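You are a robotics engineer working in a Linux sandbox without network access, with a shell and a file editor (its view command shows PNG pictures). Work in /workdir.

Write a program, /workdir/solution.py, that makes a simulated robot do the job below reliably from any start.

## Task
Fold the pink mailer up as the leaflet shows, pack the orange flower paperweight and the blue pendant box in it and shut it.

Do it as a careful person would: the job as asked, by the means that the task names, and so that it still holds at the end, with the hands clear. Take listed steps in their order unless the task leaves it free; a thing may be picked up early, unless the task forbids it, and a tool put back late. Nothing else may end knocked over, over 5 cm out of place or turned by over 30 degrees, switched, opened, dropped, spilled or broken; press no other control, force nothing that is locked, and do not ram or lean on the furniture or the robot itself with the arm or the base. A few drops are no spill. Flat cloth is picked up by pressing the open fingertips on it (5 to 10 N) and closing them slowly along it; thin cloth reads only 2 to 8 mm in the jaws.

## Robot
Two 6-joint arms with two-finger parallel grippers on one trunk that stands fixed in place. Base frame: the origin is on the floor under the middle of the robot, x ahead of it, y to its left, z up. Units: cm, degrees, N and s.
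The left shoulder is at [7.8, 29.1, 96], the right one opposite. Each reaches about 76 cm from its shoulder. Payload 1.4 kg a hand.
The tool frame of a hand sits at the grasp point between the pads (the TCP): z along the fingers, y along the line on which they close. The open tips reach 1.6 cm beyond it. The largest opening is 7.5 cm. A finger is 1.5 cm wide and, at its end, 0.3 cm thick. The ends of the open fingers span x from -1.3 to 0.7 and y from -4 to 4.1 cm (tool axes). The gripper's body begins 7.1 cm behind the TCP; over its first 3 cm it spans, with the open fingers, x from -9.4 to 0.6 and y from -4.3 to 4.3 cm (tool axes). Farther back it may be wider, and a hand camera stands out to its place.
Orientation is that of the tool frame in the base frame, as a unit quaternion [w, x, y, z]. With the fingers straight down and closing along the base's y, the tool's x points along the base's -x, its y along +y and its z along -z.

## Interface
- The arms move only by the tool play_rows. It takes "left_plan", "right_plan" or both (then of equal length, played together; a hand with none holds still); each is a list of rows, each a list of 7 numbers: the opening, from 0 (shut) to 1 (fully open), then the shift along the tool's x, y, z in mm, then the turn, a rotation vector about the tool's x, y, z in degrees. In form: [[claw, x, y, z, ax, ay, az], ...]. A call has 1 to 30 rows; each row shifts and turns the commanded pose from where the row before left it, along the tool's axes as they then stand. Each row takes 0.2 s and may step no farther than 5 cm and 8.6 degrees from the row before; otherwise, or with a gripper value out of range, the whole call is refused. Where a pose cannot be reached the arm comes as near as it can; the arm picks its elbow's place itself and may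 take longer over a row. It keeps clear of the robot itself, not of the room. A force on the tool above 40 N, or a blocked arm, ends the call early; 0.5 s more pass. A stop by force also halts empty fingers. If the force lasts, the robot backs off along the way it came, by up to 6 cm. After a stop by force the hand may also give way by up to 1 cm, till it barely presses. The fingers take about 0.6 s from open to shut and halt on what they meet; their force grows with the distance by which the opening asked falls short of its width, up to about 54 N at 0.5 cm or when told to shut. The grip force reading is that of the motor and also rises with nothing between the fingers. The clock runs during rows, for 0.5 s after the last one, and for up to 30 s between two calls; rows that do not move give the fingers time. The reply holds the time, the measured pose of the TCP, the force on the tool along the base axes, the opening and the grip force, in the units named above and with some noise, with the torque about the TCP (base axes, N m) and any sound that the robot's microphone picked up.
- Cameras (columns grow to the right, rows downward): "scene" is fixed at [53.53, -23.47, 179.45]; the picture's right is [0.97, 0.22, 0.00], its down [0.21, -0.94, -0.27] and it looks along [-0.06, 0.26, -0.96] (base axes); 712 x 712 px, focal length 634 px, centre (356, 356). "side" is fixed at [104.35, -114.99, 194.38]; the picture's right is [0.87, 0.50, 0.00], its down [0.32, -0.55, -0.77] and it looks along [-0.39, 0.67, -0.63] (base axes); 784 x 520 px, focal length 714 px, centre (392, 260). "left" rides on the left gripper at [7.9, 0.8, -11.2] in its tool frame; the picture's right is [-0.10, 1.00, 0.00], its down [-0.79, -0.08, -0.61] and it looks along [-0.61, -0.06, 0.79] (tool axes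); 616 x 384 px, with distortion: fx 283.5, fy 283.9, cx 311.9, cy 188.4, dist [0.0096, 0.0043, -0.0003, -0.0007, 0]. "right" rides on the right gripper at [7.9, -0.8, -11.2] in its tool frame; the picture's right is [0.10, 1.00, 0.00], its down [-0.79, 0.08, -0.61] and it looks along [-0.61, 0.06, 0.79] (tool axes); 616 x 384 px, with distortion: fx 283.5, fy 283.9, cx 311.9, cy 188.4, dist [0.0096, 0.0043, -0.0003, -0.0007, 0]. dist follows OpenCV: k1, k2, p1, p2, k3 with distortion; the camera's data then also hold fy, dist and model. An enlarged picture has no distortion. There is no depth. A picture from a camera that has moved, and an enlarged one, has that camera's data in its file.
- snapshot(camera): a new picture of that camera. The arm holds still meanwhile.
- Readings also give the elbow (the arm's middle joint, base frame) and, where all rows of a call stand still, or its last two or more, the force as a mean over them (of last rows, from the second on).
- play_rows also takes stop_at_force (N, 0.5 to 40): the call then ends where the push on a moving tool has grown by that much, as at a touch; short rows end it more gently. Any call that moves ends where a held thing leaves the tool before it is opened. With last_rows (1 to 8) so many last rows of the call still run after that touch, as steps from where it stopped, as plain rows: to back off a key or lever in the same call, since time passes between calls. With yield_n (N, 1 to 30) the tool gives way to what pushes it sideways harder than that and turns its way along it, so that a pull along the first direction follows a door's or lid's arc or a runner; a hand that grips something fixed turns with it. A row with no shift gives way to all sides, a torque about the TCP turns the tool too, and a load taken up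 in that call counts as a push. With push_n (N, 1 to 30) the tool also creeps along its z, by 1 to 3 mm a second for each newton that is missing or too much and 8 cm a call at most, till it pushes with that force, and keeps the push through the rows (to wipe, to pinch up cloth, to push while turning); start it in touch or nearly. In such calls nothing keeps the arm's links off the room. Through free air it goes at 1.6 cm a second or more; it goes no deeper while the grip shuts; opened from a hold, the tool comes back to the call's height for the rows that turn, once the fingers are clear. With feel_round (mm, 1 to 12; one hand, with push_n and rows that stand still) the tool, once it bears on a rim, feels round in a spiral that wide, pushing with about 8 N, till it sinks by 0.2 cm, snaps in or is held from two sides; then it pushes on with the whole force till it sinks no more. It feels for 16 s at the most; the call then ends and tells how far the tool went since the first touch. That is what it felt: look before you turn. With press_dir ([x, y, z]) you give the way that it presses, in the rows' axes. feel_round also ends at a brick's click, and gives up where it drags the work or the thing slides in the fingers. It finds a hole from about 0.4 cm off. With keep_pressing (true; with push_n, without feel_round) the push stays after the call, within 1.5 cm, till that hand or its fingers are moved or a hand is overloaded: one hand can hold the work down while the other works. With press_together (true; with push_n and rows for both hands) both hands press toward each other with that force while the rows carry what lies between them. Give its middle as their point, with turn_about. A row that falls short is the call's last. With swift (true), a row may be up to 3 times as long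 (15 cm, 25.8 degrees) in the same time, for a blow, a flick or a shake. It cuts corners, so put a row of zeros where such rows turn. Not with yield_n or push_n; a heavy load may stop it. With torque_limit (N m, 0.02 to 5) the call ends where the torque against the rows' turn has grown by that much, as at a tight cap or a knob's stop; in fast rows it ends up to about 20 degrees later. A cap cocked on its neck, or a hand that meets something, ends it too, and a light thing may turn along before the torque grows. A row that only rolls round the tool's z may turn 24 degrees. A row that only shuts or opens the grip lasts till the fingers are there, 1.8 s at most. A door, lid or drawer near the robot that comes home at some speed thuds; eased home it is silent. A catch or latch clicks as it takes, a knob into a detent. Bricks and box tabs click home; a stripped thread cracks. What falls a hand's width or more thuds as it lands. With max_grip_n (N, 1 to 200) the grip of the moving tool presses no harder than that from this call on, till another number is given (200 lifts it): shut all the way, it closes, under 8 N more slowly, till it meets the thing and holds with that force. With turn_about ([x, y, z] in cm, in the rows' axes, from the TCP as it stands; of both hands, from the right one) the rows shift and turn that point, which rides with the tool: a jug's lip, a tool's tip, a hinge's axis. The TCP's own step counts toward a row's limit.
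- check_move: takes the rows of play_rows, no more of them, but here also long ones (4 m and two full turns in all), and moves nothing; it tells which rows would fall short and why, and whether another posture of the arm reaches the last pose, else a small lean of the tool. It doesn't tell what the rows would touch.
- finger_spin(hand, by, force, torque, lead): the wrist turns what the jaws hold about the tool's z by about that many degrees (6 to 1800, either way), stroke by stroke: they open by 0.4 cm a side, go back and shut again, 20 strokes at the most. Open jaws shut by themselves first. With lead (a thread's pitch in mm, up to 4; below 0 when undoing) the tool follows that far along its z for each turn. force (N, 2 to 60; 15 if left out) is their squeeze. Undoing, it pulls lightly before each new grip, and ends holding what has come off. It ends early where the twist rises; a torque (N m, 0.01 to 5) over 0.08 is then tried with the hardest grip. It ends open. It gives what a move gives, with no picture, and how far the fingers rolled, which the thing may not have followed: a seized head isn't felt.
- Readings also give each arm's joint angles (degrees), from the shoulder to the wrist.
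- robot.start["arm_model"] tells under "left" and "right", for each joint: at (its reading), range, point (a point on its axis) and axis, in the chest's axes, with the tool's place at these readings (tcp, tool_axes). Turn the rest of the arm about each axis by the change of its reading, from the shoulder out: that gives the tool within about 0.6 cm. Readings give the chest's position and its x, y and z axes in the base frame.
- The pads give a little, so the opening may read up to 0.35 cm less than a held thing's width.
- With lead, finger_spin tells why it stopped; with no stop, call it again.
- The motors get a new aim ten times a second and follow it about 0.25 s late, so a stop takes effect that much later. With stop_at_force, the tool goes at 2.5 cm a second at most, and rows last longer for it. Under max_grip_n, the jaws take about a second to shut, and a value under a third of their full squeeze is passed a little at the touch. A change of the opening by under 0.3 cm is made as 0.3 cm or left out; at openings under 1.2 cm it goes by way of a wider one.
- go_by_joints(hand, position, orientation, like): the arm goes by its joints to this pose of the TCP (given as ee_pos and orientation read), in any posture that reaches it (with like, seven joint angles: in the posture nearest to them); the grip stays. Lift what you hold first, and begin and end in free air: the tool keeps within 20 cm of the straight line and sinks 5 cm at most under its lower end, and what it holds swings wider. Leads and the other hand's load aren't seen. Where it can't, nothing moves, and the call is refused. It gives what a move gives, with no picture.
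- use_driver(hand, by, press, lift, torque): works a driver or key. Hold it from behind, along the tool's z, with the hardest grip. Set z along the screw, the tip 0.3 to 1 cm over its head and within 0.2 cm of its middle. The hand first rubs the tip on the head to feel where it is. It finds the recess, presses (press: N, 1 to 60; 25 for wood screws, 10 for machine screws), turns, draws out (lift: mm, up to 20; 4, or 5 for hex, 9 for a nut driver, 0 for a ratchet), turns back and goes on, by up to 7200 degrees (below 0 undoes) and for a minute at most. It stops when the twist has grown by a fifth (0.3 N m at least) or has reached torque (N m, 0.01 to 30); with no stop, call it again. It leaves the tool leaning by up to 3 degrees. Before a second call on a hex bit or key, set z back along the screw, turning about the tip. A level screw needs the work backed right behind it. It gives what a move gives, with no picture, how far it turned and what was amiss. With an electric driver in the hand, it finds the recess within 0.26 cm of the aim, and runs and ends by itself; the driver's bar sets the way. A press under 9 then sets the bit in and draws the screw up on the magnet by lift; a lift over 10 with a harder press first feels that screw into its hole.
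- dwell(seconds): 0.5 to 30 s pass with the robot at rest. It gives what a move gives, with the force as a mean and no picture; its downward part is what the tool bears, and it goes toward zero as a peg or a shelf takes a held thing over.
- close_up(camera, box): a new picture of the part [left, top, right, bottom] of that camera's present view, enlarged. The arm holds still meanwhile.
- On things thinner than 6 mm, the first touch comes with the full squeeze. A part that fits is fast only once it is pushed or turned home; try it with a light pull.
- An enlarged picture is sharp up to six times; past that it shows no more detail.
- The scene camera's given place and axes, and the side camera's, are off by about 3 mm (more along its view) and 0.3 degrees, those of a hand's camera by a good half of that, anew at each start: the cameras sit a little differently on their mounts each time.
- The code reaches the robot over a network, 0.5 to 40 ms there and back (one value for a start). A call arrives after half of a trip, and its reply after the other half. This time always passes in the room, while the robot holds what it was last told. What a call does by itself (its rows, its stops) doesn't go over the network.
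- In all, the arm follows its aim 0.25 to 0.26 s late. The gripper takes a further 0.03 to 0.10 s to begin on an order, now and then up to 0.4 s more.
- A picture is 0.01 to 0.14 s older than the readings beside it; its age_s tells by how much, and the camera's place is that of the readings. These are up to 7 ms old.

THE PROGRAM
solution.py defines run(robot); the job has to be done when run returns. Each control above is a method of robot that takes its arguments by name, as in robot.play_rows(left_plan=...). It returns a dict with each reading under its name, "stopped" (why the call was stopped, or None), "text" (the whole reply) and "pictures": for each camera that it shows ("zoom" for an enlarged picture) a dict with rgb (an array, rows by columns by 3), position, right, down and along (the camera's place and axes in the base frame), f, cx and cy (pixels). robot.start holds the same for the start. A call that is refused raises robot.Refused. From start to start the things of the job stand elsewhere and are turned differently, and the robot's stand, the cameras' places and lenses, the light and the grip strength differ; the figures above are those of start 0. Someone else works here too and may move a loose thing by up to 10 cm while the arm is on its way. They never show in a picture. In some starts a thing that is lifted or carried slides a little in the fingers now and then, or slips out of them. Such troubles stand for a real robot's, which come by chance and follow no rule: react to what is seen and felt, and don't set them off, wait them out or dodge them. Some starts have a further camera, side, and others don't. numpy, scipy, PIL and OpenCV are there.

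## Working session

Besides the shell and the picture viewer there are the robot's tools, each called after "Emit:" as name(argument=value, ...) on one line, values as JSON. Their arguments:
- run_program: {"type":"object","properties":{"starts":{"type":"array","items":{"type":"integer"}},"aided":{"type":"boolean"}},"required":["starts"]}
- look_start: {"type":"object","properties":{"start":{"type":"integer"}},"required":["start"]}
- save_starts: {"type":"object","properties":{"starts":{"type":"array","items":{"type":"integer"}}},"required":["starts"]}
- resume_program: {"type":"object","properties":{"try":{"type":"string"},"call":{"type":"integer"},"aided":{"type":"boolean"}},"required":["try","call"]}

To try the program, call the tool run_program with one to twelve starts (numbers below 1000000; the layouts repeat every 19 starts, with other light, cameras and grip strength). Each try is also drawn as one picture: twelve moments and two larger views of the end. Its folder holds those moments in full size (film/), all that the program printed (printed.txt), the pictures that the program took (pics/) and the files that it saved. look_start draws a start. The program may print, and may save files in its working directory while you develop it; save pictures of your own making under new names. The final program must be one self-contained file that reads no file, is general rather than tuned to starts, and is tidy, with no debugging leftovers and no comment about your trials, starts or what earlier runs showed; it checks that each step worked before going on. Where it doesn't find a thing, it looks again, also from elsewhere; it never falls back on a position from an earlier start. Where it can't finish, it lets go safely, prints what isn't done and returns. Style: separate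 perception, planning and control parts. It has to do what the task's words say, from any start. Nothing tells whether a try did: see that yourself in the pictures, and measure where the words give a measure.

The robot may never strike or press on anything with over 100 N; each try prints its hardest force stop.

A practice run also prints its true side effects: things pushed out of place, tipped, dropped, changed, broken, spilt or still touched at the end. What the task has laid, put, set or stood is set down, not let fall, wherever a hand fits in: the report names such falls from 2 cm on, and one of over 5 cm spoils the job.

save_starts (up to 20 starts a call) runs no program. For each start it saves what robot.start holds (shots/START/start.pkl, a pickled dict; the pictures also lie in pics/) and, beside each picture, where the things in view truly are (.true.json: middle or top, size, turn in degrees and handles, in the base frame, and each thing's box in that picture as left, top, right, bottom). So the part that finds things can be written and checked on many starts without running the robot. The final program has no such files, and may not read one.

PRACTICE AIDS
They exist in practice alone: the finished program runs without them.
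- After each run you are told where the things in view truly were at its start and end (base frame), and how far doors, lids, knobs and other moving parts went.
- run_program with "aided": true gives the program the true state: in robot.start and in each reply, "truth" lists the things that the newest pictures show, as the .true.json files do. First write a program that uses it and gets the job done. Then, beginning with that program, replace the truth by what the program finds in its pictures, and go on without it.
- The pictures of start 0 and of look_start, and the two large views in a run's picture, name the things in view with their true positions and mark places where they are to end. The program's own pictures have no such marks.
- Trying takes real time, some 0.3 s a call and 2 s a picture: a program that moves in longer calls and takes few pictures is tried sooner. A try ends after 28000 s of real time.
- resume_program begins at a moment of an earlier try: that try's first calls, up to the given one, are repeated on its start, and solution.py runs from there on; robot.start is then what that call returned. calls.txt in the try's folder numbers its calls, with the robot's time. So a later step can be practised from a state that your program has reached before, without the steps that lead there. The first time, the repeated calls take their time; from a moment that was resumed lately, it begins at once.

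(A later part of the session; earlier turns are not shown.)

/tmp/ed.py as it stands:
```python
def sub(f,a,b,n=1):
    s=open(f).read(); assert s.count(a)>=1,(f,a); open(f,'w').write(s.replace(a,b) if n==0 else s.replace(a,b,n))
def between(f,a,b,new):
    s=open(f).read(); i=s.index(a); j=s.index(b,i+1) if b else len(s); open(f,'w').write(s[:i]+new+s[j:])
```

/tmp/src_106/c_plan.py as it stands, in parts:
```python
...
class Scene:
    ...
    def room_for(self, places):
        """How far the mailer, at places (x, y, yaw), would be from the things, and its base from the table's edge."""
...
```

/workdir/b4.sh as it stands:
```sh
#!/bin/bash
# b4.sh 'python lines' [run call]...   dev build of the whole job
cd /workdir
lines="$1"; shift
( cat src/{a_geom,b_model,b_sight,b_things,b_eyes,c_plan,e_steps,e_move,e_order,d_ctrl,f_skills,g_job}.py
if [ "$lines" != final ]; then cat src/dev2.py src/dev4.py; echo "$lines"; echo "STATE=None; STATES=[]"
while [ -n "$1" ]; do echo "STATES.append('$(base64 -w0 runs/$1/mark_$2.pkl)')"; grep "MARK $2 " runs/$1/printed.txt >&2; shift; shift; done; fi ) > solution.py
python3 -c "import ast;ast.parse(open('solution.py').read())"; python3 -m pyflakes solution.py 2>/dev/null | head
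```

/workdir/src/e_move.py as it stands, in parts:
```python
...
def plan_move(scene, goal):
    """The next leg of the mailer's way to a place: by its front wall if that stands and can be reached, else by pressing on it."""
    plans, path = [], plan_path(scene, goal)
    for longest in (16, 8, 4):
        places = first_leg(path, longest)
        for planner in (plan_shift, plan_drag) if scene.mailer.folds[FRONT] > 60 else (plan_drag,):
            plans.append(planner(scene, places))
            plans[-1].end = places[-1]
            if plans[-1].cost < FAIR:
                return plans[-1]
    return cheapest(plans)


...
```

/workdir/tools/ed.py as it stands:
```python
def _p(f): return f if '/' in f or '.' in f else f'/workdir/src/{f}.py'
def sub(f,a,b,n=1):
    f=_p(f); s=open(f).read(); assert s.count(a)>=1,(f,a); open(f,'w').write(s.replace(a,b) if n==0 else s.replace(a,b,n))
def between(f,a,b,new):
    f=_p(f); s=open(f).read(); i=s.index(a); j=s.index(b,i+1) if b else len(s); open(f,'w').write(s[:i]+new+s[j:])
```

```bash
cd /workdir && ./py 100 <<'EOF'
from ed import *
sub('e_move','''    for longest in (16, 8, 4):
''','''    for longest in (16, 8, 4) if scene.room_for(path).min() > 1 else (9, 4):
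''')
EOF
./b4.sh 'UNTIL=0' && python3 tools/off2.py 9 2>&1 | tail -3; cat tools/dry.py | tail -25; (NOPACK=1 timeout 560 python3 tools/dry.py 9 15 2>&1 | tail -5)
```

```text
cpu 14.3
def one(n):
    out=open(f'/tmp/dry_{n}.txt','w',buffering=1)
    with contextlib.redirect_stdout(out):
        t=time.process_time(); r=Fake(n); job=Dry(r); job.n=n; job.name=''; H=job.hands
        read=Arm.read
        def carry(scene,plan,level):
            above,take,over,put=plan.poses; hand=plan.hand; H.travel(scene,hand,above); H.arms[hand].gap=5; H.travel(plan.others,hand,over.but(gap=0),plan.cargo); H.set_down(hand,put)
            T=put.R@take.R.T@plan.item.axes; job.note_item(Thing(plan.item.name,plan.foot,np.degrees(np.arctan2(T[1,0],T[0,0])))); print('   carried to',plan.foot,'lean',angle_between(-take.R[:,2],Z).round())
        H.carry=carry
        po=H.pull_out
        def pull_out(sc,p): po(sc,p); job.scene.mailer=job.mailer.put(p.end); print('   pulled to',p.end)
        H.pull_out=pull_out
        fs=H.fold_side
        def fold_side(sc,p): fs(sc,p); H.locked.add(p.hand)
        H.fold_side=fold_side; H.push_along=lambda hand,poses,*a:H.move(hand,poses); H.steer=H.slide_in=lambda hand,poses,*a,**k:H.move(hand,poses) and 0
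        for name,stage in job.stages():
            if 'pack' in name and os.environ.get('NOPACK'): job.packed=True; [job.scene.things.pop(k) for k in SEATS]; continue
            try: stage()
            except Stuck as e: print('STUCK',name,e); break
            except KeyError as e: print('CANNOT',name,e); continue
            except Exception: traceback.print_exc(file=out); break
        print('END',n,'cpu %.0f'%(time.process_time()-t))
if __name__=='__main__':
    import multiprocessing as mp
    with mp.Pool(2) as p: p.map(one,[int(a) for a in sys.argv[1:]] or range(19),1)
```

```bash
cd /workdir; tail -n 14 /tmp/dry_9.txt /tmp/dry_15.txt | cut -c1-150
```

```text
==> /tmp/dry_9.txt <==
  fold in the right back ear right 13  cpu 1
  fold in the left back ear left 8  cpu 1
  roll in the right side right 24  cpu 0
  roll in the left side left 26  cpu 0
  bend the left lid wing left 14  cpu 0
  fold in the left lid wing left 7  cpu 0
   moved [ 41.85  21.46 -85.66] -> [ 44.  12. -80.] goal [ 44  12 -80]
  bend the right lid wing right 25  cpu 3
  fold in the right lid wing right 21  cpu 0
  bend the tuck flap right 18  cpu 1
  fold in the tuck flap left 3  cpu 0
  tip the lid left 6  cpu 0
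  shut the lid left 0  cpu 0
END 9 cpu 22

==> /tmp/dry_15.txt <==
  fold in the left back ear left 19  cpu 10
   moved [ 35.  26. -66.] -> [ 43.  17. -58.] goal [ 43  17 -58]
  roll in the right side right 30  cpu 10
   moved [ 43.  17. -58.] -> [ 43.  14. -82.] goal [ 43  14 -82]
  roll in the left side left 24  cpu 4
  bend the left lid wing left 14  cpu 0
  fold in the left lid wing left 10  cpu 0
  bend the right lid wing right 21  cpu 0
  fold in the right lid wing right 19  cpu 0
  bend the tuck flap right 18  cpu 1
  fold in the tuck flap left 2  cpu 0
  tip the lid left 6  cpu 0
  shut the lid left 0  cpu 0
END 15 cpu 250
```

```bash
cd /workdir && (NOPACK=1 timeout 1500 python3 tools/dry.py 0 1 2 3 4 5 6 7 8 10 11 12 13 14 16 17 18 > /tmp/dry_all.txt 2>&1; for n in $(seq 0 18); do echo "$n: moves $(grep -c moved /tmp/dry_$n.txt) $(grep -c 'Trying' /tmp/dry_$n.txt) $(grep 'STUCK\|CANNOT\|Error' /tmp/dry_$n.txt | head -2 | tr '\n' ' ') maxcost $(grep -oE '(left|right) [0-9]+  cpu' /tmp/dry_$n.txt | awk '{print $2}' | sort -n | tail -1) $(tail -1 /tmp/dry_$n.txt)"; done)
```

```text
0: moves 2 0  maxcost 31 END 0 cpu 31
1: moves 1 0  maxcost 26 END 1 cpu 25
2: moves 2 0  maxcost 31 END 2 cpu 31
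3: moves 1 0  maxcost 28 END 3 cpu 25
4: moves 2 0  maxcost 31 END 4 cpu 50
5: moves 6 0  maxcost 41 END 5 cpu 84
6: moves 3 0  maxcost 33 END 6 cpu 34
7: moves 2 0  maxcost 33 END 7 cpu 32
8: moves 3 0  maxcost 35 END 8 cpu 56
9: moves 1 0  maxcost 29 END 9 cpu 22
10: moves 6 0  maxcost 31 END 10 cpu 79
11: moves 4 0  maxcost 28 END 11 cpu 39
12: moves 4 0  maxcost 38 END 12 cpu 42
13: moves 2 0  maxcost 27 END 13 cpu 25
14: moves 7 0  maxcost 39 END 14 cpu 76
15: moves 6 0  maxcost 53 END 15 cpu 250
16: moves 3 0  maxcost 27 END 16 cpu 46
17: moves 4 0  maxcost 29 END 17 cpu 36
18: moves 4 0  maxcost 28 END 18 cpu 48
```

```bash
cd /workdir && ./b4.sh 'pass' && rm -rf /tmp/src_107 && cp -r src /tmp/src_107; wc -l solution.py
```

```text
2934 solution.py
```

Emit:
run_program(starts=[112,113,114,115,116,117,118,119,120,121,122,123], aided=true)

```text
start 112: the program ran to its end; ended at 1592 s after 875 calls; force stops 0; side effects: none; picture: runs/107_start112/film.png
truly, at the start (base frame, cm): pink mailer middle [38.3, 10.7, 74.1], turned -7.0 degrees; orange flower paperweight middle [60.4, -5.4, 76.2], turned 138.0 degrees; pink mailer inside top [38.4, 11.1, 74.3], turned -7.0 degrees; blue pendant box middle [53.4, -13.3, 76.1], turned 143.0 degrees; pink mailer left back ear middle [28.6, 19.6, 74.1], turned to 0.0 degrees (shut 90.0, open 0.0); pink mailer left outer wall middle [26.9, 12.1, 74.1], turned to -0.0 degrees (shut 90.0, open 0.0); pink mailer left wall top middle [24.0, 12.5, 74.1], turned to -0.0 degrees (shut 90.0, open 0.0); pink mailer left inner wall middle [21.1, 12.8, 74.1], turned to -0.0 degrees (shut 90.0, open 0.0); pink mailer left lid wing middle [30.6, 27.3, 74.1], turned to 0.0 degrees (shut 90.0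, open 0.0); pink mailer back wall middle [39.3, 18.5, 74.1], turned to -0.0 degrees (shut 90.0, open 0.0); pink mailer left front ear middle [26.8, 4.4, 74.1], turned to -0.0 degrees (shut 90.0, open 0.0); pink mailer lid middle [40.2, 26.1, 74.1], turned to -0.0 degrees (shut 90.0, open 0.0); pink mailer front wall middle [37.4, 3.0, 74.1], turned to 0.0 degrees (shut 90.0, open 0.0); pink mailer tuck flap middle [41.0, 33.3, 74.1], turned to -0.0 degrees (shut 90.0, open 0.0); pink mailer right back ear middle [49.9, 17.1, 74.1], turned to 0.0 degrees (shut 90.0, open 0.0); pink mailer right lid wing middle [49.7, 25.0, 74.1], turned to 0.0 degrees (shut 90.0, open 0.0)
truly, at the end (base frame, cm): pink mailer middle [45.8, 11.7, 74.1], turned -79.0 degrees; orange flower paperweight middle [46.6, 7.5, 75.4], turned 163.0 degrees; pink mailer inside top [46.2, 11.8, 74.3], turned -79.0 degrees; blue pendant box middle [45.6, 14.9, 75.3], turned 99.0 degrees; pink mailer left wall top middle [44.1, 20.1, 79.5], turned to 82.1 degrees (shut 90.0, open 0.0); pink mailer left front ear middle [41.3, 19.5, 76.7], turned to 89.5 degrees (shut 90.0, open 0.0); pink mailer left outer wall middle [44.1, 20.4, 76.8], turned to 89.5 degrees (shut 90.0, open 0.0); pink mailer left lid wing middle [44.4, 19.3, 77.3], turned to 91.3 degrees (shut 90.0, open 0.0); pink mailer left inner wall middle [44.2, 19.7, 77.0], turned to 97.0 degrees (shut 90.0, open 0.0); pink mailer left back ear middle [47.0, 20.6, 76.6], turned to 89.5 degrees (shut 90.0, open 0.0); mailer leaflet middle [57.9, 38.9, 87.3], turned -49.0 degrees; pink mailer lid middle [45.8, 11.8, 79.2], turned to 91.2 degrees (shut 90.0, open 0.0); pink mailer front wall middle [40.7, 10.7, 76.8], turned to 89.3 degrees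 (shut 90.0, open 0.0); pink mailer tuck flap middle [41.0, 10.8, 76.7], turned to 88.3 degrees (shut 90.0, open 0.0); pink mailer back wall middle [50.8, 12.7, 76.8], turned to 91.2 degrees (shut 90.0, open 0.0); pink mailer right wall top middle [47.4, 3.4, 79.5], turned to 78.5 degrees (shut 90.0, open 0.0)
truly, parts that move: pink mailer left back ear turns from 90 (shut) to 0 (open) degrees: 0 at the start, 0 to 152.2 on the way, 89.5 at the end; pink mailer left outer wall turns from 90 (shut) to 0 (open) degrees: -0 at the start, -0.1 to 90.8 on the way, 89.5 at the end; pink mailer left wall top turns from 90 (shut) to 0 (open) degrees: -0 at the start, -0 to 97 on the way, 82.1 at the end; pink mailer left inner wall turns from 90 (shut) to 0 (open) degrees: -0 at the start, -0.1 to 105.7 on the way, 97 at the end; pink mailer left lid wing turns from 90 (shut) to 0 (open) degrees: 0 at the start, 0 to 153.3 on the way, 91.3 at the end; pink mailer back wall turns from 90 (shut) to 0 (open) degrees: -0 at the start, -0.2 to 91.5 on the way, 91.2 at the end; pink mailer left front ear turns from 90 (shut) to 0 (open) degrees: -0 at the start, -69.7 to 172 on the way, 89.5 at the end; pink mailer lid turns from 90 (shut) to 0 (open) degrees: -0 at the start, -1.7 to 91.5 on the way, 91.2 at the end
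3  16.2 -83. ] FW=91 BW=90 RFE=90 RBE=90 ROW=90 RWT=78 RIW=101 RLW=91 LFE=90 LBE=89 LOW=90 LWT=82 LIW=98 LLW=91 | err [-0.04  0.26  0.66] 
MARK 761  stage 7 t 0 real 2451
STAGE tuck the lid in
STEP bend the tuck flap call 761
   find_place [ 44  12 -80] cpu 0.8
  move to [ 44  12 -80]
   plan_move (array([ 44.,  12., -80.]), 'right', np.float64(4.4), [array([-3.  , -5.04,  3.3 ])]) cpu 1.7
   in_place [-0.02  0.01  0.26] 0.92 93
LOOK [ 43.77  12.22 -80.06] FW=92 BW=91 L=-1 RFE=92 RBE=90 ROW=90 RWT=80 RIW=100 RLW=92 LFE=92 LBE=91 LOW=89 LWT=80 LIW=100 LLW=91 cpu 2.0
TRUE [ 43.9  12.  -80. ] FW=90 BW=90 RFE=90 RBE=90 ROW=90 RWT=78 RIW=101 RLW=91 LFE=90 LBE=89 LOW=90 LWT=82 LIW=98 LLW=91 | err [-0.13  0.22 -0.06] 
MARK 772  stage 8 t 0 real 2482
  plan right 17
   in_place [-0.    0.04  0.  ] 0.91 149
LOOK [ 43.89  12.38 -79.89] FW=92 BW=90 L=-2 TF=44 RFE=92 RBE=90 ROW=90 RWT=80 RIW=100 RLW=92 LFE=92 LBE=91 LOW=89 LWT=80 LIW=100 LLW=91 cpu 5.7
TRUE [ 44.   12.1 -80. ] FW=90 BW=90 TF=44 RFE=90 RBE=90 ROW=90 RWT=78 RIW=101 RLW=91 LFE=90 LBE=89 LOW=90 LWT=82 LIW=97 LLW=91 | err [-0.11  0.28  0.11] 
MARK 796  stage 8 t 0 real 2585
STEP fold in the tuck flap call 796
  plan left 3
   in_place [ 0.    0.01 -0.01] 0.95 229
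LOOK [ 45.65  12.33 -79.73] FW=82 BW=92 L=5 TF=81 RFE=97 RBE=90 ROW=90 RWT=80 RIW=100 RLW=92 LFE=93 LBE=91 LOW=89 LWT=80 LIW=100 LLW=90 cpu 7.1
TRUE [ 45.8  12.1 -80. ] FW=90 BW=91 L=6 TF=79 RFE=90 RBE=89 ROW=90 RWT=78 RIW=101 RLW=91 LFE=90 LBE=90 LOW=90 LWT=82 LIW=97 LLW=91 | err [-0.15  0.23  0.27] FW=-8 RFE=7 LFE=3
MARK 825  stage 8 t 0 real 2659
STEP tip the lid call 825
  plan left 9
   in_place [0.01 0.03 0.04] 0.88 130
LOOK [ 45.07  11.77 -80.23] FW=83 BW=91 L=33 TF=83 RFE=93 RBE=90 ROW=91 RWT=80 RIW=100 RLW=92 LFE=89 LBE=91 LOW=90 LWT=80 LIW=100 LLW=90 cpu 14.7
TRUE [ 45.2  11.4 -80. ] FW=91 BW=91 L=34 TF=82 RFE=90 RBE=89 ROW=90 RWT=78 RIW=101 RLW=91 LFE=90 LBE=90 LOW=90 LWT=82 LIW=97 LLW=91 | err [-0.13  0.37 -0.23] FW=-8 RFE=3
MARK 849  stage 8 t 0 real 2736
STEP shut the lid call 849
  plan left 0
   in_place [-0.01  0.04  0.02] 0.82 55
LOOK [ 45.66  12.07 -78.7 ] FW=90 BW=91 L=91 TF=88 RFE=93 RBE=90 ROW=90 RWT=80 RIW=100 RLW=74 LFE=84 LBE=91 LOW=90 LWT=80 LIW=100 LLW=72 cpu 13.0
TRUE [ 45.8  11.7 -79. ] FW=89 BW=91 L=91 TF=88 RFE=89 RBE=89 ROW=90 RWT=78 RIW=101 RLW=91 LFE=90 LBE=90 LOW=90 LWT=82 LIW=97 LLW=91 | err [-0.14  0.37  0.3 ] RFE=3 RLW=-17 LFE=-6 LLW=-19
MARK 875  stage 8 t 0 real 2829

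start 113: the program ran to its end; ended at 1624 s after 837 calls; force stops 0; side effects: none; picture: runs/107_start113/film.png
truly, at the start (base frame, cm): pink mailer middle [46.5, 23.8, 74.1], turned -114.0 degrees; orange flower paperweight middle [49.0, -13.9, 76.2], turned -143.0 degrees; pink mailer inside top [46.9, 23.6, 74.3], turned -114.0 degrees; blue pendant box middle [55.3, -22.3, 76.1], turned -138.0 degrees; pink mailer right front ear middle [35.2, 17.1, 74.1], turned to -0.0 degrees (shut 90.0, open 0.0); pink mailer right outer wall middle [41.8, 13.3, 74.1], turned to -0.0 degrees (shut 90.0, open 0.0); pink mailer right wall top middle [40.6, 10.5, 74.1], turned to -0.0 degrees (shut 90.0, open 0.0); pink mailer right inner wall middle [39.4, 7.9, 74.1], turned to -0.0 degrees (shut 90.0, open 0.0); pink mailer front wall middle [39.4, 26.9, 74.1], turned to 0.0 degrees (shut 90.0, open 0.0); pink mailer right back ear middle [49.1, 10.8, 74.1], turned to 0.0 degrees (shut 90.0, open 0.0); pink mailer back wall middle [53.7, 20.6, 74.1], turned to -0.0 degrees (shut 90.0, open 0.0); pink mailer left front ear middle [43.9, 36.7, 74.1], turned to -0.0 degrees (shut 90.0, open 0.0); pink mailer right lid wing middle [56.8, 8.7, 74.1], turned to 0.0 degrees (shut 90.0, open 0.0); pink mailer left outer wall middle [51.2, 34.3, 74.1], turned to -0.0 degrees (shut 90.0, open 0.0); pink mailer lid middle [60.6, 17.5, 74.1], turned to -0.0 degrees (shut 90.0, open 0.0); pink mailer left back ear middle [57.9, 30.4, 74.1], turned to 0.0 degrees (shut 90.0, open 0.0)
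truly, at the end (base frame, cm): pink mailer middle [42.4, 7.0, 74.1], turned -77.0 degrees; orange flower paperweight middle [43.2, 4.2, 75.4], turned -79.0 degrees; pink mailer inside top [42.8, 7.1, 74.3], turned -77.0 degrees; blue pendant box middle [42.1, 9.7, 75.3], turned -75.0 degrees; pink mailer left wall top middle [40.5, 15.3, 79.5], turned to 82.3 degrees (shut 90.0, open 0.0); pink mailer left front ear middle [37.7, 14.6, 76.7], turned to 89.4 degrees (shut 90.0, open 0.0); pink mailer left outer wall middle [40.5, 15.6, 76.8], turned to 89.5 degrees (shut 90.0, open 0.0); pink mailer left lid wing middle [40.8, 14.5, 77.3], turned to 89.8 degrees (shut 90.0, open 0.0); pink mailer left inner wall middle [40.6, 14.9, 77.0], turned to 96.9 degrees (shut 90.0, open 0.0); pink mailer left back ear middle [43.3, 15.9, 76.6], turned to 89.5 degrees (shut 90.0, open 0.0); pink mailer lid middle [42.5, 7.0, 79.2], turned to 91.3 degrees (shut 90.0, open 0.0); pink mailer front wall middle [37.4, 5.8, 76.8], turned to 89.3 degrees (shut 90.0, open 0.0); pink mailer tuck flap middle [37.7, 5.9, 76.7], turned to 88.2 degrees (shut 90.0, open 0.0); purple gift board middle [52.6, -18.7, 74.5], turned -143.0 degrees; pink mailer back wall middle [47.4, 8.1, 76.8], turned to 91.2 degrees (shut 90.0, open 0.0); pink mailer right wall top middle [44.3, -1.3, 79.5], turned to 81.8 degrees (shut 90.0, open 0.0)
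truly, parts that move: pink mailer right front ear turns from 90 (shut) to 0 (open) degrees: -0 at the start, -50 to 162.5 on the way, 89.4 at the end; pink mailer right outer wall turns from 90 (shut) to 0 (open) degrees: -0 at the start, -0 to 91 on the way, 89.5 at the end; pink mailer right wall top turns from 90 (shut) to 0 (open) degrees: -0 at the start, -0.2 to 93.3 on the way, 81.8 at the end; pink mailer right inner wall turns from 90 (shut) to 0 (open) degrees: -0 at the start, -0 to 110.7 on the way, 97.4 at the end; pink mailer front wall turns from 90 (shut) to 0 (open) degrees: 0 at the start, 0 to 152.3 on the way, 89.3 at the end; pink mailer right back ear turns from 90 (shut) to 0 (open) degrees: 0 at the start, -0.2 to 147.1 on the way, 89.5 at the end; pink mailer back wall turns from 90 (shut) to 0 (open) degrees: -0 at the start, -0 to 91.5 on the way, 91.2 at the end; pink mailer left front ear turns from 90 (shut) to 0 (open) degrees: -0 at the start, -50 to 154.6 on the way, 89.4 at the end
91 BW=90 RFE=89 RBE=89 ROW=90 RWT=82 RIW=98 RLW=62 LFE=89 LBE=89 LOW=90 LWT=82 LIW=97 LLW=90 | err [ 0.54  0.08 -0.34] LBE=3
MARK 708  stage 7 t 0 real 2270
STEP fold in the right lid wing call 708
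  plan right 13
   in_place [-0.01  0.02  0.03] 0.88 133
LOOK [ 42.38   7.82 -82.19] FW=91 BW=91 L=-2 RFE=84 RBE=88 ROW=90 RWT=80 RIW=100 RLW=92 LFE=92 LBE=93 LOW=90 LWT=80 LIW=100 LLW=90 cpu 4.0
TRUE [ 41.8   7.8 -82. ] FW=90 BW=90 RFE=89 RBE=89 ROW=90 RWT=82 RIW=98 RLW=91 LFE=89 LBE=89 LOW=90 LWT=82 LIW=97 LLW=90 | err [ 0.58  0.02 -0.19] RFE=-5 LBE=3
MARK 733  stage 7 t 0 real 2370
STAGE tuck the lid in
STEP bend the tuck flap call 733
  plan right 18
   in_place [-0.01  0.01  0.05] 0.86 141
LOOK [ 42.41   7.84 -81.72] FW=91 BW=90 TF=48 RFE=88 RBE=88 ROW=90 RWT=80 RIW=100 RLW=92 LFE=88 LBE=93 LOW=90 LWT=80 LIW=100 LLW=89 cpu 5.3
TRUE [ 41.8   7.8 -82. ] FW=90 BW=90 TF=48 RFE=89 RBE=89 ROW=90 RWT=82 RIW=98 RLW=91 LFE=89 LBE=89 LOW=90 LWT=82 LIW=97 LLW=90 | err [0.61 0.04 0.28] LBE=3
MARK 756  stage 8 t 0 real 2480
STEP fold in the tuck flap call 756
  plan left 3
   in_place [0.   0.01 0.08] 0.85 83
LOOK [ 43.2    7.34 -77.19] FW=91 BW=92 TF=86 RFE=88 RBE=88 ROW=89 RWT=80 RIW=100 RLW=92 LFE=88 LBE=93 LOW=90 LWT=80 LIW=100 LLW=90 cpu 5.6
TRUE [ 42.6   7.3 -77. ] FW=90 BW=91 TF=84 RFE=89 RBE=89 ROW=90 RWT=82 RIW=97 RLW=91 LFE=89 LBE=90 LOW=90 LWT=82 LIW=97 LLW=90 | err [ 0.6   0.04 -0.19] LBE=3 LIW=3
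MARK 781  stage 8 t 0 real 2545
STEP tip the lid call 781
  plan left 9
   in_place [ 0.01  0.03 -0.15] 0.83 35
LOOK [ 42.74   6.65 -78.08] FW=91 BW=92 L=33 TF=85 RFE=88 RBE=88 ROW=90 RWT=80 RIW=100 RLW=92 LFE=88 LBE=93 LOW=90 LWT=80 LIW=100 LLW=92 cpu 13.3
TRUE [ 42.2   6.6 -78. ] FW=91 BW=91 L=33 TF=84 RFE=90 RBE=90 ROW=90 RWT=82 RIW=97 RLW=91 LFE=89 LBE=90 LOW=90 LWT=82 LIW=97 LLW=90 | err [ 0.54  0.05 -0.08] LBE=3 LIW=3
MARK 804  stage 8 t 0 real 2628
STEP shut the lid call 804
  plan left 0
   in_place [ 0.01 -0.01 -0.07] 0.89 70
TEXT 816 ['stopped in row 2 (left hand): the held thing left the tool; the commanded pose is now the measured one']
LOOK [ 43.07   6.92 -77.12] FW=90 BW=91 L=91 TF=85 RFE=96 RBE=88 ROW=88 RWT=80 RIW=100 RLW=76 LFE=108 LBE=93 LOW=89 LWT=80 LIW=100 LLW=59 cpu 13.8
TRUE [ 42.4   7.  -77. ] FW=89 BW=91 L=91 TF=88 RFE=89 RBE=90 ROW=90 RWT=82 RIW=97 RLW=91 LFE=89 LBE=90 LOW=90 LWT=82 LIW=97 LLW=90 | err [ 0.67 -0.08 -0.12] TF=-3 RFE=7 RLW=-15 LFE=19 LBE=3 LIW=3 LLW=-31
MARK 837  stage 8 t 0 real 2732

start 114: the program ran to its end; ended at 2042 s after 1023 calls; force stops 0; side effects: none; picture: runs/107_start114/film.png
truly, at the start (base frame, cm): pink mailer middle [39.1, 13.8, 74.1], turned -58.0 degrees; orange flower paperweight middle [53.4, -9.9, 76.2], turned -124.0 degrees; pink mailer inside top [39.4, 14.0, 74.3], turned -58.0 degrees; blue pendant box middle [62.1, -15.8, 76.1], turned -119.0 degrees; pink mailer left outer wall middle [33.0, 23.5, 74.1], turned to -0.0 degrees (shut 90.0, open 0.0); pink mailer front wall middle [32.5, 9.6, 74.1], turned to 0.0 degrees (shut 90.0, open 0.0); pink mailer left front ear middle [26.9, 18.8, 74.1], turned to -0.0 degrees (shut 90.0, open 0.0); pink mailer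 left wall top middle [31.4, 26.0, 74.1], turned to -0.0 degrees (shut 90.0, open 0.0); pink mailer back wall middle [45.7, 17.9, 74.1], turned to -0.0 degrees (shut 90.0, open 0.0); pink mailer left back ear middle [39.9, 26.9, 74.1], turned to 0.0 degrees (shut 90.0, open 0.0); pink mailer left inner wall middle [29.9, 28.5, 74.1], turned to -0.0 degrees (shut 90.0, open 0.0); pink mailer right outer wall middle [45.2, 4.0, 74.1], turned to -0.0 degrees (shut 90.0, open 0.0); pink mailer right front ear middle [38.2, 0.6, 74.1], turned to -0.0 degrees (shut 90.0, open 0.0); pink mailer left lid wing middle [47.1, 30.1, 74.1], turned to 0.0 degrees (shut 90.0, open 0.0); pink mailer lid middle [52.2, 21.9, 74.1], turned to -0.0 degrees (shut 90.0, open 0.0); pink mailer right back ear middle [51.2, 8.7, 74.1], turned to 0.0 degrees (shut 90.0, open 0.0)
truly, at the end (base frame, cm): pink mailer middle [37.6, 21.5, 74.1], turned -74.0 degrees; orange flower paperweight middle [41.5, 17.8, 75.4], turned -85.0 degrees; pink mailer inside top [37.9, 21.6, 74.3], turned -74.0 degrees; blue pendant box middle [36.6, 24.2, 75.3], turned -78.0 degrees; pink mailer tuck flap middle [34.3, 20.5, 87.1], turned to -55.2 degrees (shut 90.0, open 0.0); pink mailer left lid wing middle [35.1, 28.8, 80.6], turned to 88.8 degrees (shut 90.0, open 0.0); pink mailer left wall top middle [35.1, 29.7, 79.5], turned to 81.0 degrees (shut 90.0, open 0.0); pink mailer lid middle [38.4, 21.7, 82.1], turned to 56.2 degrees (shut 90.0, open 0.0); pink mailer left front ear middle [32.3, 28.8, 76.7], turned to 89.4 degrees (shut 90.0, open 0.0); pink mailer left inner wall middle [35.3, 29.3, 77.0], turned to 98.1 degrees (shut 90.0, open 0.0); pink mailer left outer wall middle [35.1, 30.0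, 76.8], turned to 89.5 degrees (shut 90.0, open 0.0); pink mailer left back ear middle [37.9, 30.5, 76.6], turned to 89.5 degrees (shut 90.0, open 0.0); pink mailer front wall middle [32.6, 20.0, 76.8], turned to 89.4 degrees (shut 90.0, open 0.0); pink mailer right lid wing middle [39.5, 14.0, 80.6], turned to 90.1 degrees (shut 90.0, open 0.0); pink mailer back wall middle [42.4, 22.9, 76.8], turned to 91.2 degrees (shut 90.0, open 0.0); pink mailer right wall top middle [40.0, 13.3, 79.5], turned to 81.1 degrees (shut 90.0, open 0.0)
truly, parts that move: pink mailer left outer wall turns from 90 (shut) to 0 (open) degrees: -0 at the start, -0.3 to 90.5 on the way, 89.5 at the end; pink mailer front wall turns from 90 (shut) to 0 (open) degrees: 0 at the start, 0 to 159.6 on the way, 89.4 at the end; pink mailer left front ear turns from 90 (shut) to 0 (open) degrees: -0 at the start, -74.4 to 148.4 on the way, 89.4 at the end; pink mailer left wall top turns from 90 (shut) to 0 (open) degrees: -0 at the start, -0.1 to 93.3 on the way, 81 at the end; pink mailer back wall turns from 90 (shut) to 0 (open) degrees: -0 at the start, -0.1 to 91.5 on the way, 91.2 at the end; pink mailer left back ear turns from 90 (shut) to 0 (open) degrees: 0 at the start, 0 to 154.4 on the way, 89.5 at the end; pink mailer left inner wall turns from 90 (shut) to 0 (open) degrees: -0 at the start, -0 to 101.8 on the way, 98.1 at the end; pink mailer right outer wall turns from 90 (shut) to 0 (open) degrees: -0 at the start, -0.6 to 90.5 on the way, 89.5 at the end
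.01] 0.88 53
LOOK [ 42.46  23.92 -73.53] FW=91 BW=92 L=55 TF=127 RFE=92 RBE=89 ROW=89 RWT=80 RIW=100 RLW=91 LFE=92 LBE=84 LOW=90 LWT=80 LIW=100 LLW=92 cpu 6.5
TRUE [ 42.4  23.5 -74. ] FW=90 BW=91 L=54 TF=-39 RFE=89 RBE=90 ROW=90 RWT=81 RIW=98 RLW=90 LFE=89 LBE=90 LOW=90 LWT=81 LIW=98 LLW=89 | err [0.06 0.42 0.47] TF=167 LBE=-6 LLW=4
MARK 890  stage 8 t 0 real 2951
STEP shut the lid call 890
  plan left 0
   in_place [ 0.02 -0.01 -0.05] 0.91 93
LOOK [ 41.45  23.64 -74.27] FW=92 BW=92 L=55 TF=127 RFE=92 RBE=89 ROW=90 RWT=80 RIW=100 RLW=92 LFE=92 LBE=84 LOW=90 LWT=80 LIW=100 LLW=92 cpu 6.7
TRUE [ 41.3  23.2 -75. ] FW=91 BW=91 L=55 TF=-40 RFE=90 RBE=90 ROW=90 RWT=81 RIW=98 RLW=90 LFE=90 LBE=90 LOW=90 LWT=81 LIW=98 LLW=89 | err [0.15 0.44 0.73] TF=168 LBE=-6 LLW=3
MARK 917  stage 8 t 0 real 3033
STEP shut the lid call 917
  plan left 0
   in_place [ 0.01 -0.02 -0.05] 0.92 89
LOOK [ 40.99  23.38 -75.05] FW=90 BW=91 L=56 TF=126 RFE=92 RBE=89 ROW=90 RWT=80 RIW=100 RLW=90 LFE=92 LBE=84 LOW=90 LWT=80 LIW=100 LLW=93 cpu 6.1
TRUE [ 40.9  23.  -75. ] FW=89 BW=91 L=56 TF=-54 RFE=89 RBE=90 ROW=90 RWT=81 RIW=98 RLW=90 LFE=89 LBE=90 LOW=90 LWT=81 LIW=98 LLW=89 | err [ 0.09  0.38 -0.05] TF=181 LBE=-6 LLW=4
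MARK 944  stage 8 t 0 real 3113
STEP shut the lid call 944
  plan left 0
LOOK [ 40.54  22.95 -74.21] FW=90 BW=91 L=57 TF=127 RFE=92 RBE=89 ROW=90 RWT=80 RIW=100 RLW=89 LFE=92 LBE=84 LOW=90 LWT=80 LIW=100 LLW=93 cpu 6.1
TRUE [ 40.5  22.5 -74. ] FW=89 BW=91 L=56 TF=-55 RFE=89 RBE=90 ROW=90 RWT=81 RIW=98 RLW=90 LFE=89 LBE=90 LOW=90 LWT=81 LIW=98 LLW=89 | err [ 0.04  0.45 -0.21] TF=182 LBE=-6 LLW=4
MARK 969  stage 8 t 0 real 3188
STEP shut the lid call 969
  plan left 0
LOOK [ 40.18  22.62 -73.5 ] FW=90 BW=91 L=57 TF=123 RFE=92 RBE=89 ROW=90 RWT=80 RIW=100 RLW=89 LFE=92 LBE=84 LOW=90 LWT=80 LIW=100 LLW=92 cpu 6.3
TRUE [ 40.1  22.2 -74. ] FW=89 BW=91 L=56 TF=-55 RFE=89 RBE=90 ROW=90 RWT=81 RIW=98 RLW=90 LFE=89 LBE=90 LOW=90 LWT=81 LIW=98 LLW=89 | err [0.08 0.42 0.5 ] TF=178 LBE=-6 LLW=3
MARK 994  stage 8 t 0 real 3261
STEP shut the lid call 994
  plan left 0
LOOK [ 37.63  21.88 -73.32] FW=90 BW=91 L=57 TF=126 RFE=92 RBE=89 ROW=90 RWT=80 RIW=100 RLW=88 LFE=92 LBE=84 LOW=90 LWT=80 LIW=100 LLW=83 cpu 7.2
TRUE [ 37.6  21.5 -74. ] FW=89 BW=91 L=56 TF=-55 RFE=89 RBE=90 ROW=90 RWT=81 RIW=98 RLW=90 LFE=89 LBE=90 LOW=90 LWT=81 LIW=98 LLW=89 | err [0.03 0.38 0.68] TF=181 LBE=-6 LLW=-6
MARK 1023  stage 8 t 0 real 3344
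STUCK failed to shut the lid

start 115: the program ran to its end; ended at 1540 s after 794 calls; force stops 0; side effects: none; picture: runs/107_start115/film.png
truly, at the start (base frame, cm): pink mailer middle [38.4, 5.9, 74.1], turned -64.0 degrees; orange flower paperweight middle [62.3, -12.0, 76.2], turned -70.0 degrees; pink mailer inside top [38.8, 6.1, 74.3], turned -64.0 degrees; blue pendant box middle [72.1, -8.4, 76.1], turned -65.0 degrees; pink mailer left front ear middle [26.8, 12.2, 74.1], turned to -0.0 degrees (shut 90.0, open 0.0); pink mailer left outer wall middle [33.4, 16.3, 74.1], turned to -0.0 degrees (shut 90.0, open 0.0); pink mailer front wall middle [31.4, 2.5, 74.1], turned to 0.0 degrees (shut 90.0, open 0.0); pink mailer left wall top middle [32.1, 18.9, 74.1], turned to -0.0 degrees (shut 90.0, open 0.0); pink mailer left inner wall middle [30.8, 21.6, 74.1], turned to -0.0 degrees (shut 90.0, open 0.0); pink mailer left back ear middle [40.6, 18.9, 74.1], turned to 0.0 degrees (shut 90.0, open 0.0); pink mailer right front ear middle [36.2, -7.1, 74.1], turned to -0.0 degrees (shut 90.0, open 0.0); pink mailer back wall middle [45.5, 9.3, 74.1], turned to -0.0 degrees (shut 90.0, open 0.0); pink mailer right inner wall middle [46.0, -9.7, 74.1], turned to -0.0 degrees (shut 90.0, open 0.0); pink mailer right wall top middle [44.8, -7.1, 74.1], turned to -0.0 degrees (shut 90.0, open 0.0); pink mailer right outer wall middle [43.5, -4.4, 74.1], turned to -0.0 degrees (shut 90.0, open 0.0); pink mailer left lid wing middle [48.2, 21.4, 74.1], turned to 0.0 degrees (shut 90.0, open 0.0)
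truly, at the end (base frame, cm): pink mailer middle [44.7, 13.1, 74.1], turned -84.0 degrees; orange flower paperweight middle [45.8, 9.2, 75.4], turned -75.0 degrees; pink mailer inside top [45.1, 13.1, 74.3], turned -84.0 degrees; blue pendant box middle [44.6, 16.1, 75.3], turned -85.0 degrees; pink mailer left wall top middle [43.9, 21.6, 79.5], turned to 80.7 degrees (shut 90.0, open 0.0); pink mailer left front ear middle [40.9, 21.3, 76.7], turned to 89.4 degrees (shut 90.0, open 0.0); pink mailer left lid wing middle [44.0, 20.7, 77.5], turned to 91.4 degrees (shut 90.0, open 0.0); pink mailer left outer wall middle [43.8, 21.9, 76.8], turned to 89.5 degrees (shut 90.0, open 0.0); pink mailer left inner wall middle [43.9, 21.2, 77.0], turned to 98.4 degrees (shut 90.0, open 0.0); pink mailer left back ear middle [46.7, 21.9, 76.6], turned to 89.5 degrees (shut 90.0, open 0.0); pink mailer lid middle [44.7, 13.1, 79.4], turned to 89.7 degrees (shut 90.0, open 0.0); pink mailer tuck flap middle [39.8, 12.6, 77.0], turned to 89.9 degrees (shut 90.0, open 0.0); pink mailer front wall middle [39.5, 12.6, 76.8], turned to 89.3 degrees (shut 90.0, open 0.0); pink mailer back wall middle [49.8, 13.6, 76.8], turned to 91.1 degrees (shut 90.0, open 0.0); mailer leaflet middle [63.1, 40.2, 87.3], turned -39.0 degrees; pink mailer right wall top middle [45.5, 4.6, 79.5], turned to 80.0 degrees (shut 90.0, open 0.0)
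truly, parts that move: pink mailer left front ear turns from 90 (shut) to 0 (open) degrees: -0 at the start, -72.7 to 154.9 on the way, 89.4 at the end; pink mailer left outer wall turns from 90 (shut) to 0 (open) degrees: -0 at the start, -0.4 to 90.6 on the way, 89.5 at the end; pink mailer front wall turns from 90 (shut) to 0 (open) degrees: 0 at the start, 0 to 159.1 on the way, 89.3 at the end; pink mailer left wall top turns from 90 (shut) to 0 (open) degrees: -0 at the start, -1.1 to 94.4 on the way, 80.7 at the end; pink mailer left inner wall turns from 90 (shut) to 0 (open) degrees: -0 at the start, -0.1 to 103.2 on the way, 98.4 at the end; pink mailer left back ear turns from 90 (shut) to 0 (open) degrees: 0 at the start, 0 to 150.8 on the way, 89.5 at the end; pink mailer right front ear turns from 90 (shut) to 0 (open) degrees: -0 at the start, -72.7 to 149.9 on the way, 89.4 at the end; pink mailer back wall turns from 90 (shut) to 0 (open) degrees: -0 at the start, -0.2 to 91.5 on the way, 91.1 at the end
UE [ 43.   13.7 -83. ] FW=91 BW=90 L=-1 RFE=90 RBE=89 ROW=90 RWT=80 RIW=99 RLW=62 LFE=90 LBE=89 LOW=90 LWT=80 LIW=99 LLW=92 | err [-0.54  0.11  0.41] 
MARK 667  stage 7 t 0 real 2128
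STEP fold in the right lid wing call 667
  plan right 17
   in_place [ 0.01  0.02 -0.05] 0.94 147
LOOK [ 42.56  13.8  -82.72] FW=92 BW=91 L=-2 RFE=96 RBE=88 ROW=89 RWT=80 RIW=100 RLW=91 LFE=88 LBE=88 LOW=90 LWT=80 LIW=100 LLW=92 cpu 3.2
TRUE [ 43.1  13.7 -83. ] FW=91 BW=90 RFE=90 RBE=89 ROW=90 RWT=80 RIW=99 RLW=91 LFE=90 LBE=89 LOW=90 LWT=80 LIW=99 LLW=92 | err [-0.54  0.1   0.28] RFE=6
MARK 692  stage 7 t 0 real 2241
STAGE tuck the lid in
STEP bend the tuck flap call 692
  plan right 18
   in_place [ 0.01  0.01 -0.07] 0.94 133
LOOK [ 42.73  13.94 -83.41] FW=92 BW=90 L=-2 TF=46 RFE=96 RBE=88 ROW=89 RWT=80 RIW=100 RLW=91 LFE=88 LBE=88 LOW=90 LWT=80 LIW=100 LLW=92 cpu 5.3
TRUE [ 43.3  13.8 -83. ] FW=91 BW=89 L=-1 TF=45 RFE=90 RBE=89 ROW=90 RWT=80 RIW=99 RLW=91 LFE=89 LBE=89 LOW=90 LWT=81 LIW=98 LLW=92 | err [-0.57  0.14 -0.41] RFE=6
MARK 716  stage 8 t 0 real 2347
STEP fold in the tuck flap call 716
  plan left 4
   in_place [ 0.01  0.01 -0.03] 0.96 226
LOOK [ 43.26  14.08 -83.45] FW=91 BW=91 TF=84 RFE=96 RBE=88 ROW=90 RWT=80 RIW=100 RLW=91 LFE=88 LBE=88 LOW=90 LWT=80 LIW=100 LLW=92 cpu 6.0
TRUE [ 43.8  13.9 -83. ] FW=91 BW=90 L=2 TF=82 RFE=90 RBE=90 ROW=90 RWT=80 RIW=99 RLW=91 LFE=89 LBE=89 LOW=90 LWT=81 LIW=98 LLW=92 | err [-0.54  0.18 -0.45] RFE=7
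MARK 743  stage 8 t 0 real 2414
STEP tip the lid call 743
  plan left 8
   in_place [0.01 0.01 0.03] 0.94 148
TEXT 762 ['stopped in row 1 (left hand): the held thing left the tool; the commanded pose is now the measured one']
LOOK [ 43.68  13.17 -83.75] FW=92 BW=91 L=33 TF=84 RFE=96 RBE=88 ROW=90 RWT=80 RIW=100 RLW=91 LFE=88 LBE=88 LOW=90 LWT=80 LIW=100 LLW=93 cpu 11.9
TRUE [ 44.2  13.  -84. ] FW=91 BW=91 L=33 TF=82 RFE=90 RBE=89 ROW=90 RWT=80 RIW=99 RLW=91 LFE=90 LBE=90 LOW=90 LWT=81 LIW=98 LLW=91 | err [-0.52  0.17  0.25] RFE=7
MARK 769  stage 8 t 0 real 2499
STEP shut the lid call 769
  plan left 0
   in_place [-0.02  0.01  0.29] 0.91 68
LOOK [ 44.12  13.27 -84.36] FW=90 BW=92 L=90 TF=84 RFE=88 RBE=88 ROW=90 RWT=80 RIW=100 RLW=71 LFE=88 LBE=88 LOW=90 LWT=80 LIW=100 LLW=66 cpu 13.4
TRUE [ 44.7  13.1 -84. ] FW=89 BW=91 L=90 TF=90 RFE=89 RBE=89 ROW=90 RWT=80 RIW=99 RLW=91 LFE=89 LBE=90 LOW=90 LWT=81 LIW=98 LLW=91 | err [-0.58  0.17 -0.36] TF=-6 RLW=-20 LLW=-26
MARK 794  stage 8 t 0 real 2594

start 116: the program ran to its end; ended at 1470 s after 792 calls; force stops 0; side effects: none; picture: runs/107_start116/film.png
truly, at the start (base frame, cm): pink mailer middle [32.1, 16.1, 74.1], turned -15.0 degrees; orange flower paperweight middle [55.0, -10.1, 76.2], turned -26.0 degrees; pink mailer inside top [32.2, 16.5, 74.3], turned -15.0 degrees; blue pendant box middle [59.6, -0.7, 76.1], turned -21.0 degrees; pink mailer back wall middle [34.1, 23.7, 74.1], turned to -0.0 degrees (shut 90.0, open 0.0); pink mailer lid middle [36.1, 31.0, 74.1], turned to -0.0 degrees (shut 90.0, open 0.0); pink mailer left back ear middle [23.7, 26.3, 74.1], turned to 0.0 degrees (shut 90.0, open 0.0); pink mailer right back ear middle [44.4, 20.8, 74.1], turned to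 0.0 degrees (shut 90.0, open 0.0); pink mailer left outer wall middle [21.0, 19.0, 74.1], turned to -0.0 degrees (shut 90.0, open 0.0); pink mailer left lid wing middle [26.8, 33.6, 74.1], turned to 0.0 degrees (shut 90.0, open 0.0); pink mailer front wall middle [30.1, 8.6, 74.1], turned to 0.0 degrees (shut 90.0, open 0.0); pink mailer right outer wall middle [43.2, 13.2, 74.1], turned to -0.0 degrees (shut 90.0, open 0.0); pink mailer right lid wing middle [45.4, 28.7, 74.1], turned to 0.0 degrees (shut 90.0, open 0.0); pink mailer left wall top middle [18.1, 19.8, 74.1], turned to -0.0 degrees (shut 90.0, open 0.0); pink mailer right wall top middle [46.1, 12.4, 74.1], turned to -0.0 degrees (shut 90.0, open 0.0); pink mailer left front ear middle [19.8, 11.4, 74.1], turned to -0.0 degrees (shut 90.0, open 0.0)
truly, at the end (base frame, cm): pink mailer middle [41.8, 16.3, 74.1], turned -80.0 degrees; orange flower paperweight middle [43.2, 12.4, 75.4], turned -2.0 degrees; pink mailer inside top [42.2, 16.4, 74.3], turned -80.0 degrees; blue pendant box middle [41.0, 19.4, 75.3], turned -82.0 degrees; pink mailer left wall top middle [40.4, 24.7, 79.5], turned to 89.2 degrees (shut 90.0, open 0.0); pink mailer left front ear middle [37.5, 24.2, 76.7], turned to 89.4 degrees (shut 90.0, open 0.0); pink mailer left lid wing middle [40.6, 23.9, 77.3], turned to 89.5 degrees (shut 90.0, open 0.0); pink mailer left outer wall middle [40.3, 25.0, 76.8], turned to 89.5 degrees (shut 90.0, open 0.0); pink mailer left inner wall middle [40.5, 24.3, 76.9], turned to 90.0 degrees (shut 90.0, open 0.0); pink mailer left back ear middle [43.2, 25.2, 76.6], turned to 89.4 degrees (shut 90.0, open 0.0); pink mailer lid middle [41.9, 16.3, 79.2], turned to 91.1 degrees (shut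 90.0, open 0.0); pink mailer front wall middle [36.7, 15.4, 76.8], turned to 89.2 degrees (shut 90.0, open 0.0); pink mailer tuck flap middle [37.0, 15.5, 76.7], turned to 88.4 degrees (shut 90.0, open 0.0); pink mailer back wall middle [46.9, 17.2, 76.8], turned to 91.2 degrees (shut 90.0, open 0.0); pink mailer right wall top middle [43.3, 7.9, 79.5], turned to 84.4 degrees (shut 90.0, open 0.0); pink mailer right lid wing middle [43.2, 8.7, 77.3], turned to 91.0 degrees (shut 90.0, open 0.0)
truly, parts that move: pink mailer back wall turns from 90 (shut) to 0 (open) degrees: -0 at the start, -0 to 91.5 on the way, 91.2 at the end; pink mailer lid turns from 90 (shut) to 0 (open) degrees: -0 at the start, -4.8 to 91.4 on the way, 91.1 at the end; pink mailer left back ear turns from 90 (shut) to 0 (open) degrees: 0 at the start, 0 to 154.7 on the way, 89.4 at the end; pink mailer right back ear turns from 90 (shut) to 0 (open) degrees: 0 at the start, 0 to 147.6 on the way, 89.4 at the end; pink mailer left outer wall turns from 90 (shut) to 0 (open) degrees: -0 at the start, -0.2 to 90.5 on the way, 89.5 at the end; pink mailer left lid wing turns from 90 (shut) to 0 (open) degrees: 0 at the start, -0.1 to 150.7 on the way, 89.5 at the end; pink mailer front wall turns from 90 (shut) to 0 (open) degrees: 0 at the start, 0 to 157.9 on the way, 89.2 at the end; pink mailer right outer wall turns from 90 (shut) to 0 (open) degrees: -0 at the start, -0.1 to 90.6 on the way, 89.5 at the end
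6] RWT=-4 RIW=5 LFE=7 LWT=-4 LIW=5
MARK 668  stage 7 t 0 real 2136
STEP fold in the right lid wing call 668
  plan right 18
   in_place [ 0.    0.02 -0.03] 0.95 130
LOOK [ 40.29  17.2  -79.2 ] FW=91 BW=92 L=-3 TF=1 RFE=92 RBE=89 ROW=91 RWT=80 RIW=100 RLW=92 LFE=96 LBE=89 LOW=90 LWT=80 LIW=100 LLW=90 cpu 3.2
TRUE [ 40.3  17.2 -79. ] FW=90 BW=90 RFE=89 RBE=89 ROW=90 RWT=84 RIW=95 RLW=91 LFE=89 LBE=89 LOW=90 LWT=84 LIW=95 LLW=90 | err [-0.01  0.   -0.2 ] RWT=-4 RIW=5 LFE=7 LWT=-4 LIW=5
MARK 693  stage 7 t 0 real 2242
STAGE tuck the lid in
STEP bend the tuck flap call 693
  plan right 16
   in_place [-0.    0.   -0.01] 0.94 148
LOOK [ 40.65  17.36 -80.9 ] FW=91 BW=90 L=-2 TF=52 RFE=92 RBE=89 ROW=91 RWT=80 RIW=100 RLW=92 LFE=92 LBE=89 LOW=90 LWT=80 LIW=100 LLW=90 cpu 5.6
TRUE [ 40.7  17.3 -81. ] FW=90 BW=89 L=-1 TF=51 RFE=89 RBE=89 ROW=90 RWT=84 RIW=95 RLW=91 LFE=89 LBE=89 LOW=90 LWT=89 LIW=90 LLW=90 | err [-0.05  0.06  0.1 ] RWT=-4 RIW=5 LWT=-9 LIW=10
MARK 716  stage 8 t 0 real 2363
STEP fold in the tuck flap call 716
  plan left 1
   in_place [-0.    0.01  0.13] 0.96 240
LOOK [ 40.89  17.13 -78.93] FW=91 BW=92 TF=85 RFE=92 RBE=89 ROW=91 RWT=80 RIW=100 RLW=92 LFE=92 LBE=89 LOW=90 LWT=80 LIW=100 LLW=90 cpu 3.4
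TRUE [ 40.9  17.1 -79. ] FW=90 BW=91 TF=83 RFE=89 RBE=89 ROW=90 RWT=84 RIW=95 RLW=91 LFE=89 LBE=89 LOW=90 LWT=89 LIW=90 LLW=90 | err [-0.01  0.03  0.07] RWT=-4 RIW=5 LWT=-9 LIW=10
MARK 742  stage 8 t 0 real 2423
STEP tip the lid call 742
  plan left 7
   in_place [0.01 0.01 0.11] 0.94 182
TEXT 757 ['stopped in row 28 (left hand): the held thing left the tool; the commanded pose is now the measured one']
LOOK [ 40.65  16.15 -79.36] FW=91 BW=92 L=31 TF=85 RFE=92 RBE=89 ROW=91 RWT=80 RIW=100 RLW=92 LFE=92 LBE=89 LOW=90 LWT=80 LIW=100 LLW=89 cpu 6.0
TRUE [ 40.7  16.1 -79. ] FW=91 BW=91 L=32 TF=83 RFE=89 RBE=89 ROW=90 RWT=84 RIW=95 RLW=91 LFE=89 LBE=89 LOW=90 LWT=89 LIW=90 LLW=90 | err [-0.05  0.05 -0.36] RWT=-4 RIW=5 LWT=-9 LIW=10
MARK 766  stage 8 t 0 real 2497
STEP shut the lid call 766
  plan left 0
   in_place [-0.01 -0.02  0.  ] 0.77 23
LOOK [ 41.79  16.32 -80.21] FW=90 BW=92 L=90 TF=85 RFE=92 RBE=89 ROW=91 RWT=80 RIW=100 RLW=74 LFE=92 LBE=89 LOW=90 LWT=80 LIW=100 LLW=68 cpu 6.1
TRUE [ 41.8  16.3 -80. ] FW=89 BW=91 L=91 TF=88 RFE=89 RBE=89 ROW=90 RWT=84 RIW=95 RLW=91 LFE=89 LBE=89 LOW=90 LWT=89 LIW=90 LLW=90 | err [-0.01  0.02 -0.21] TF=-4 RWT=-4 RIW=5 RLW=-17 LWT=-9 LIW=10 LLW=-22
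MARK 792  stage 8 t 0 real 2576

start 117: the program ran to its end; ended at 1365 s after 730 calls; force stops 0; side effects: none; picture: runs/107_start117/film.png
truly, at the start (base frame, cm): pink mailer middle [41.2, 17.9, 74.1], turned -63.0 degrees; orange flower paperweight middle [43.4, -19.4, 76.2], turned -81.0 degrees; pink mailer inside top [41.6, 18.1, 74.3], turned -63.0 degrees; blue pendant box middle [53.8, -17.8, 76.1], turned -76.0 degrees; pink mailer front wall middle [34.3, 14.3, 74.1], turned to 0.0 degrees (shut 90.0, open 0.0); pink mailer left front ear middle [29.5, 23.9, 74.1], turned to -0.0 degrees (shut 90.0, open 0.0); pink mailer right front ear middle [39.3, 4.8, 74.1], turned to -0.0 degrees (shut 90.0, open 0.0); pink mailer left outer wall middle [35.9, 28.1, 74.1], turned to -0.0 degrees (shut 90.0, open 0.0); pink mailer right outer wall middle [46.5, 7.7, 74.1], turned to -0.0 degrees (shut 90.0, open 0.0); pink mailer left wall top middle [34.6, 30.8, 74.1], turned to -0.0 degrees (shut 90.0, open 0.0); pink mailer right wall top middle [47.8, 5.0, 74.1], turned to -0.0 degrees (shut 90.0, open 0.0); pink mailer back wall middle [48.2, 21.5, 74.1], turned to -0.0 degrees (shut 90.0, open 0.0); pink mailer left inner wall middle [33.2, 33.3, 74.1], turned to -0.0 degrees (shut 90.0, open 0.0); pink mailer right inner wall middle [49.2, 2.4, 74.1], turned to -0.0 degrees (shut 90.0, open 0.0); pink mailer left back ear middle [43.1, 30.9, 74.1], turned to 0.0 degrees (shut 90.0, open 0.0); pink mailer right back ear middle [52.9, 11.9, 74.1], turned to 0.0 degrees (shut 90.0, open 0.0)
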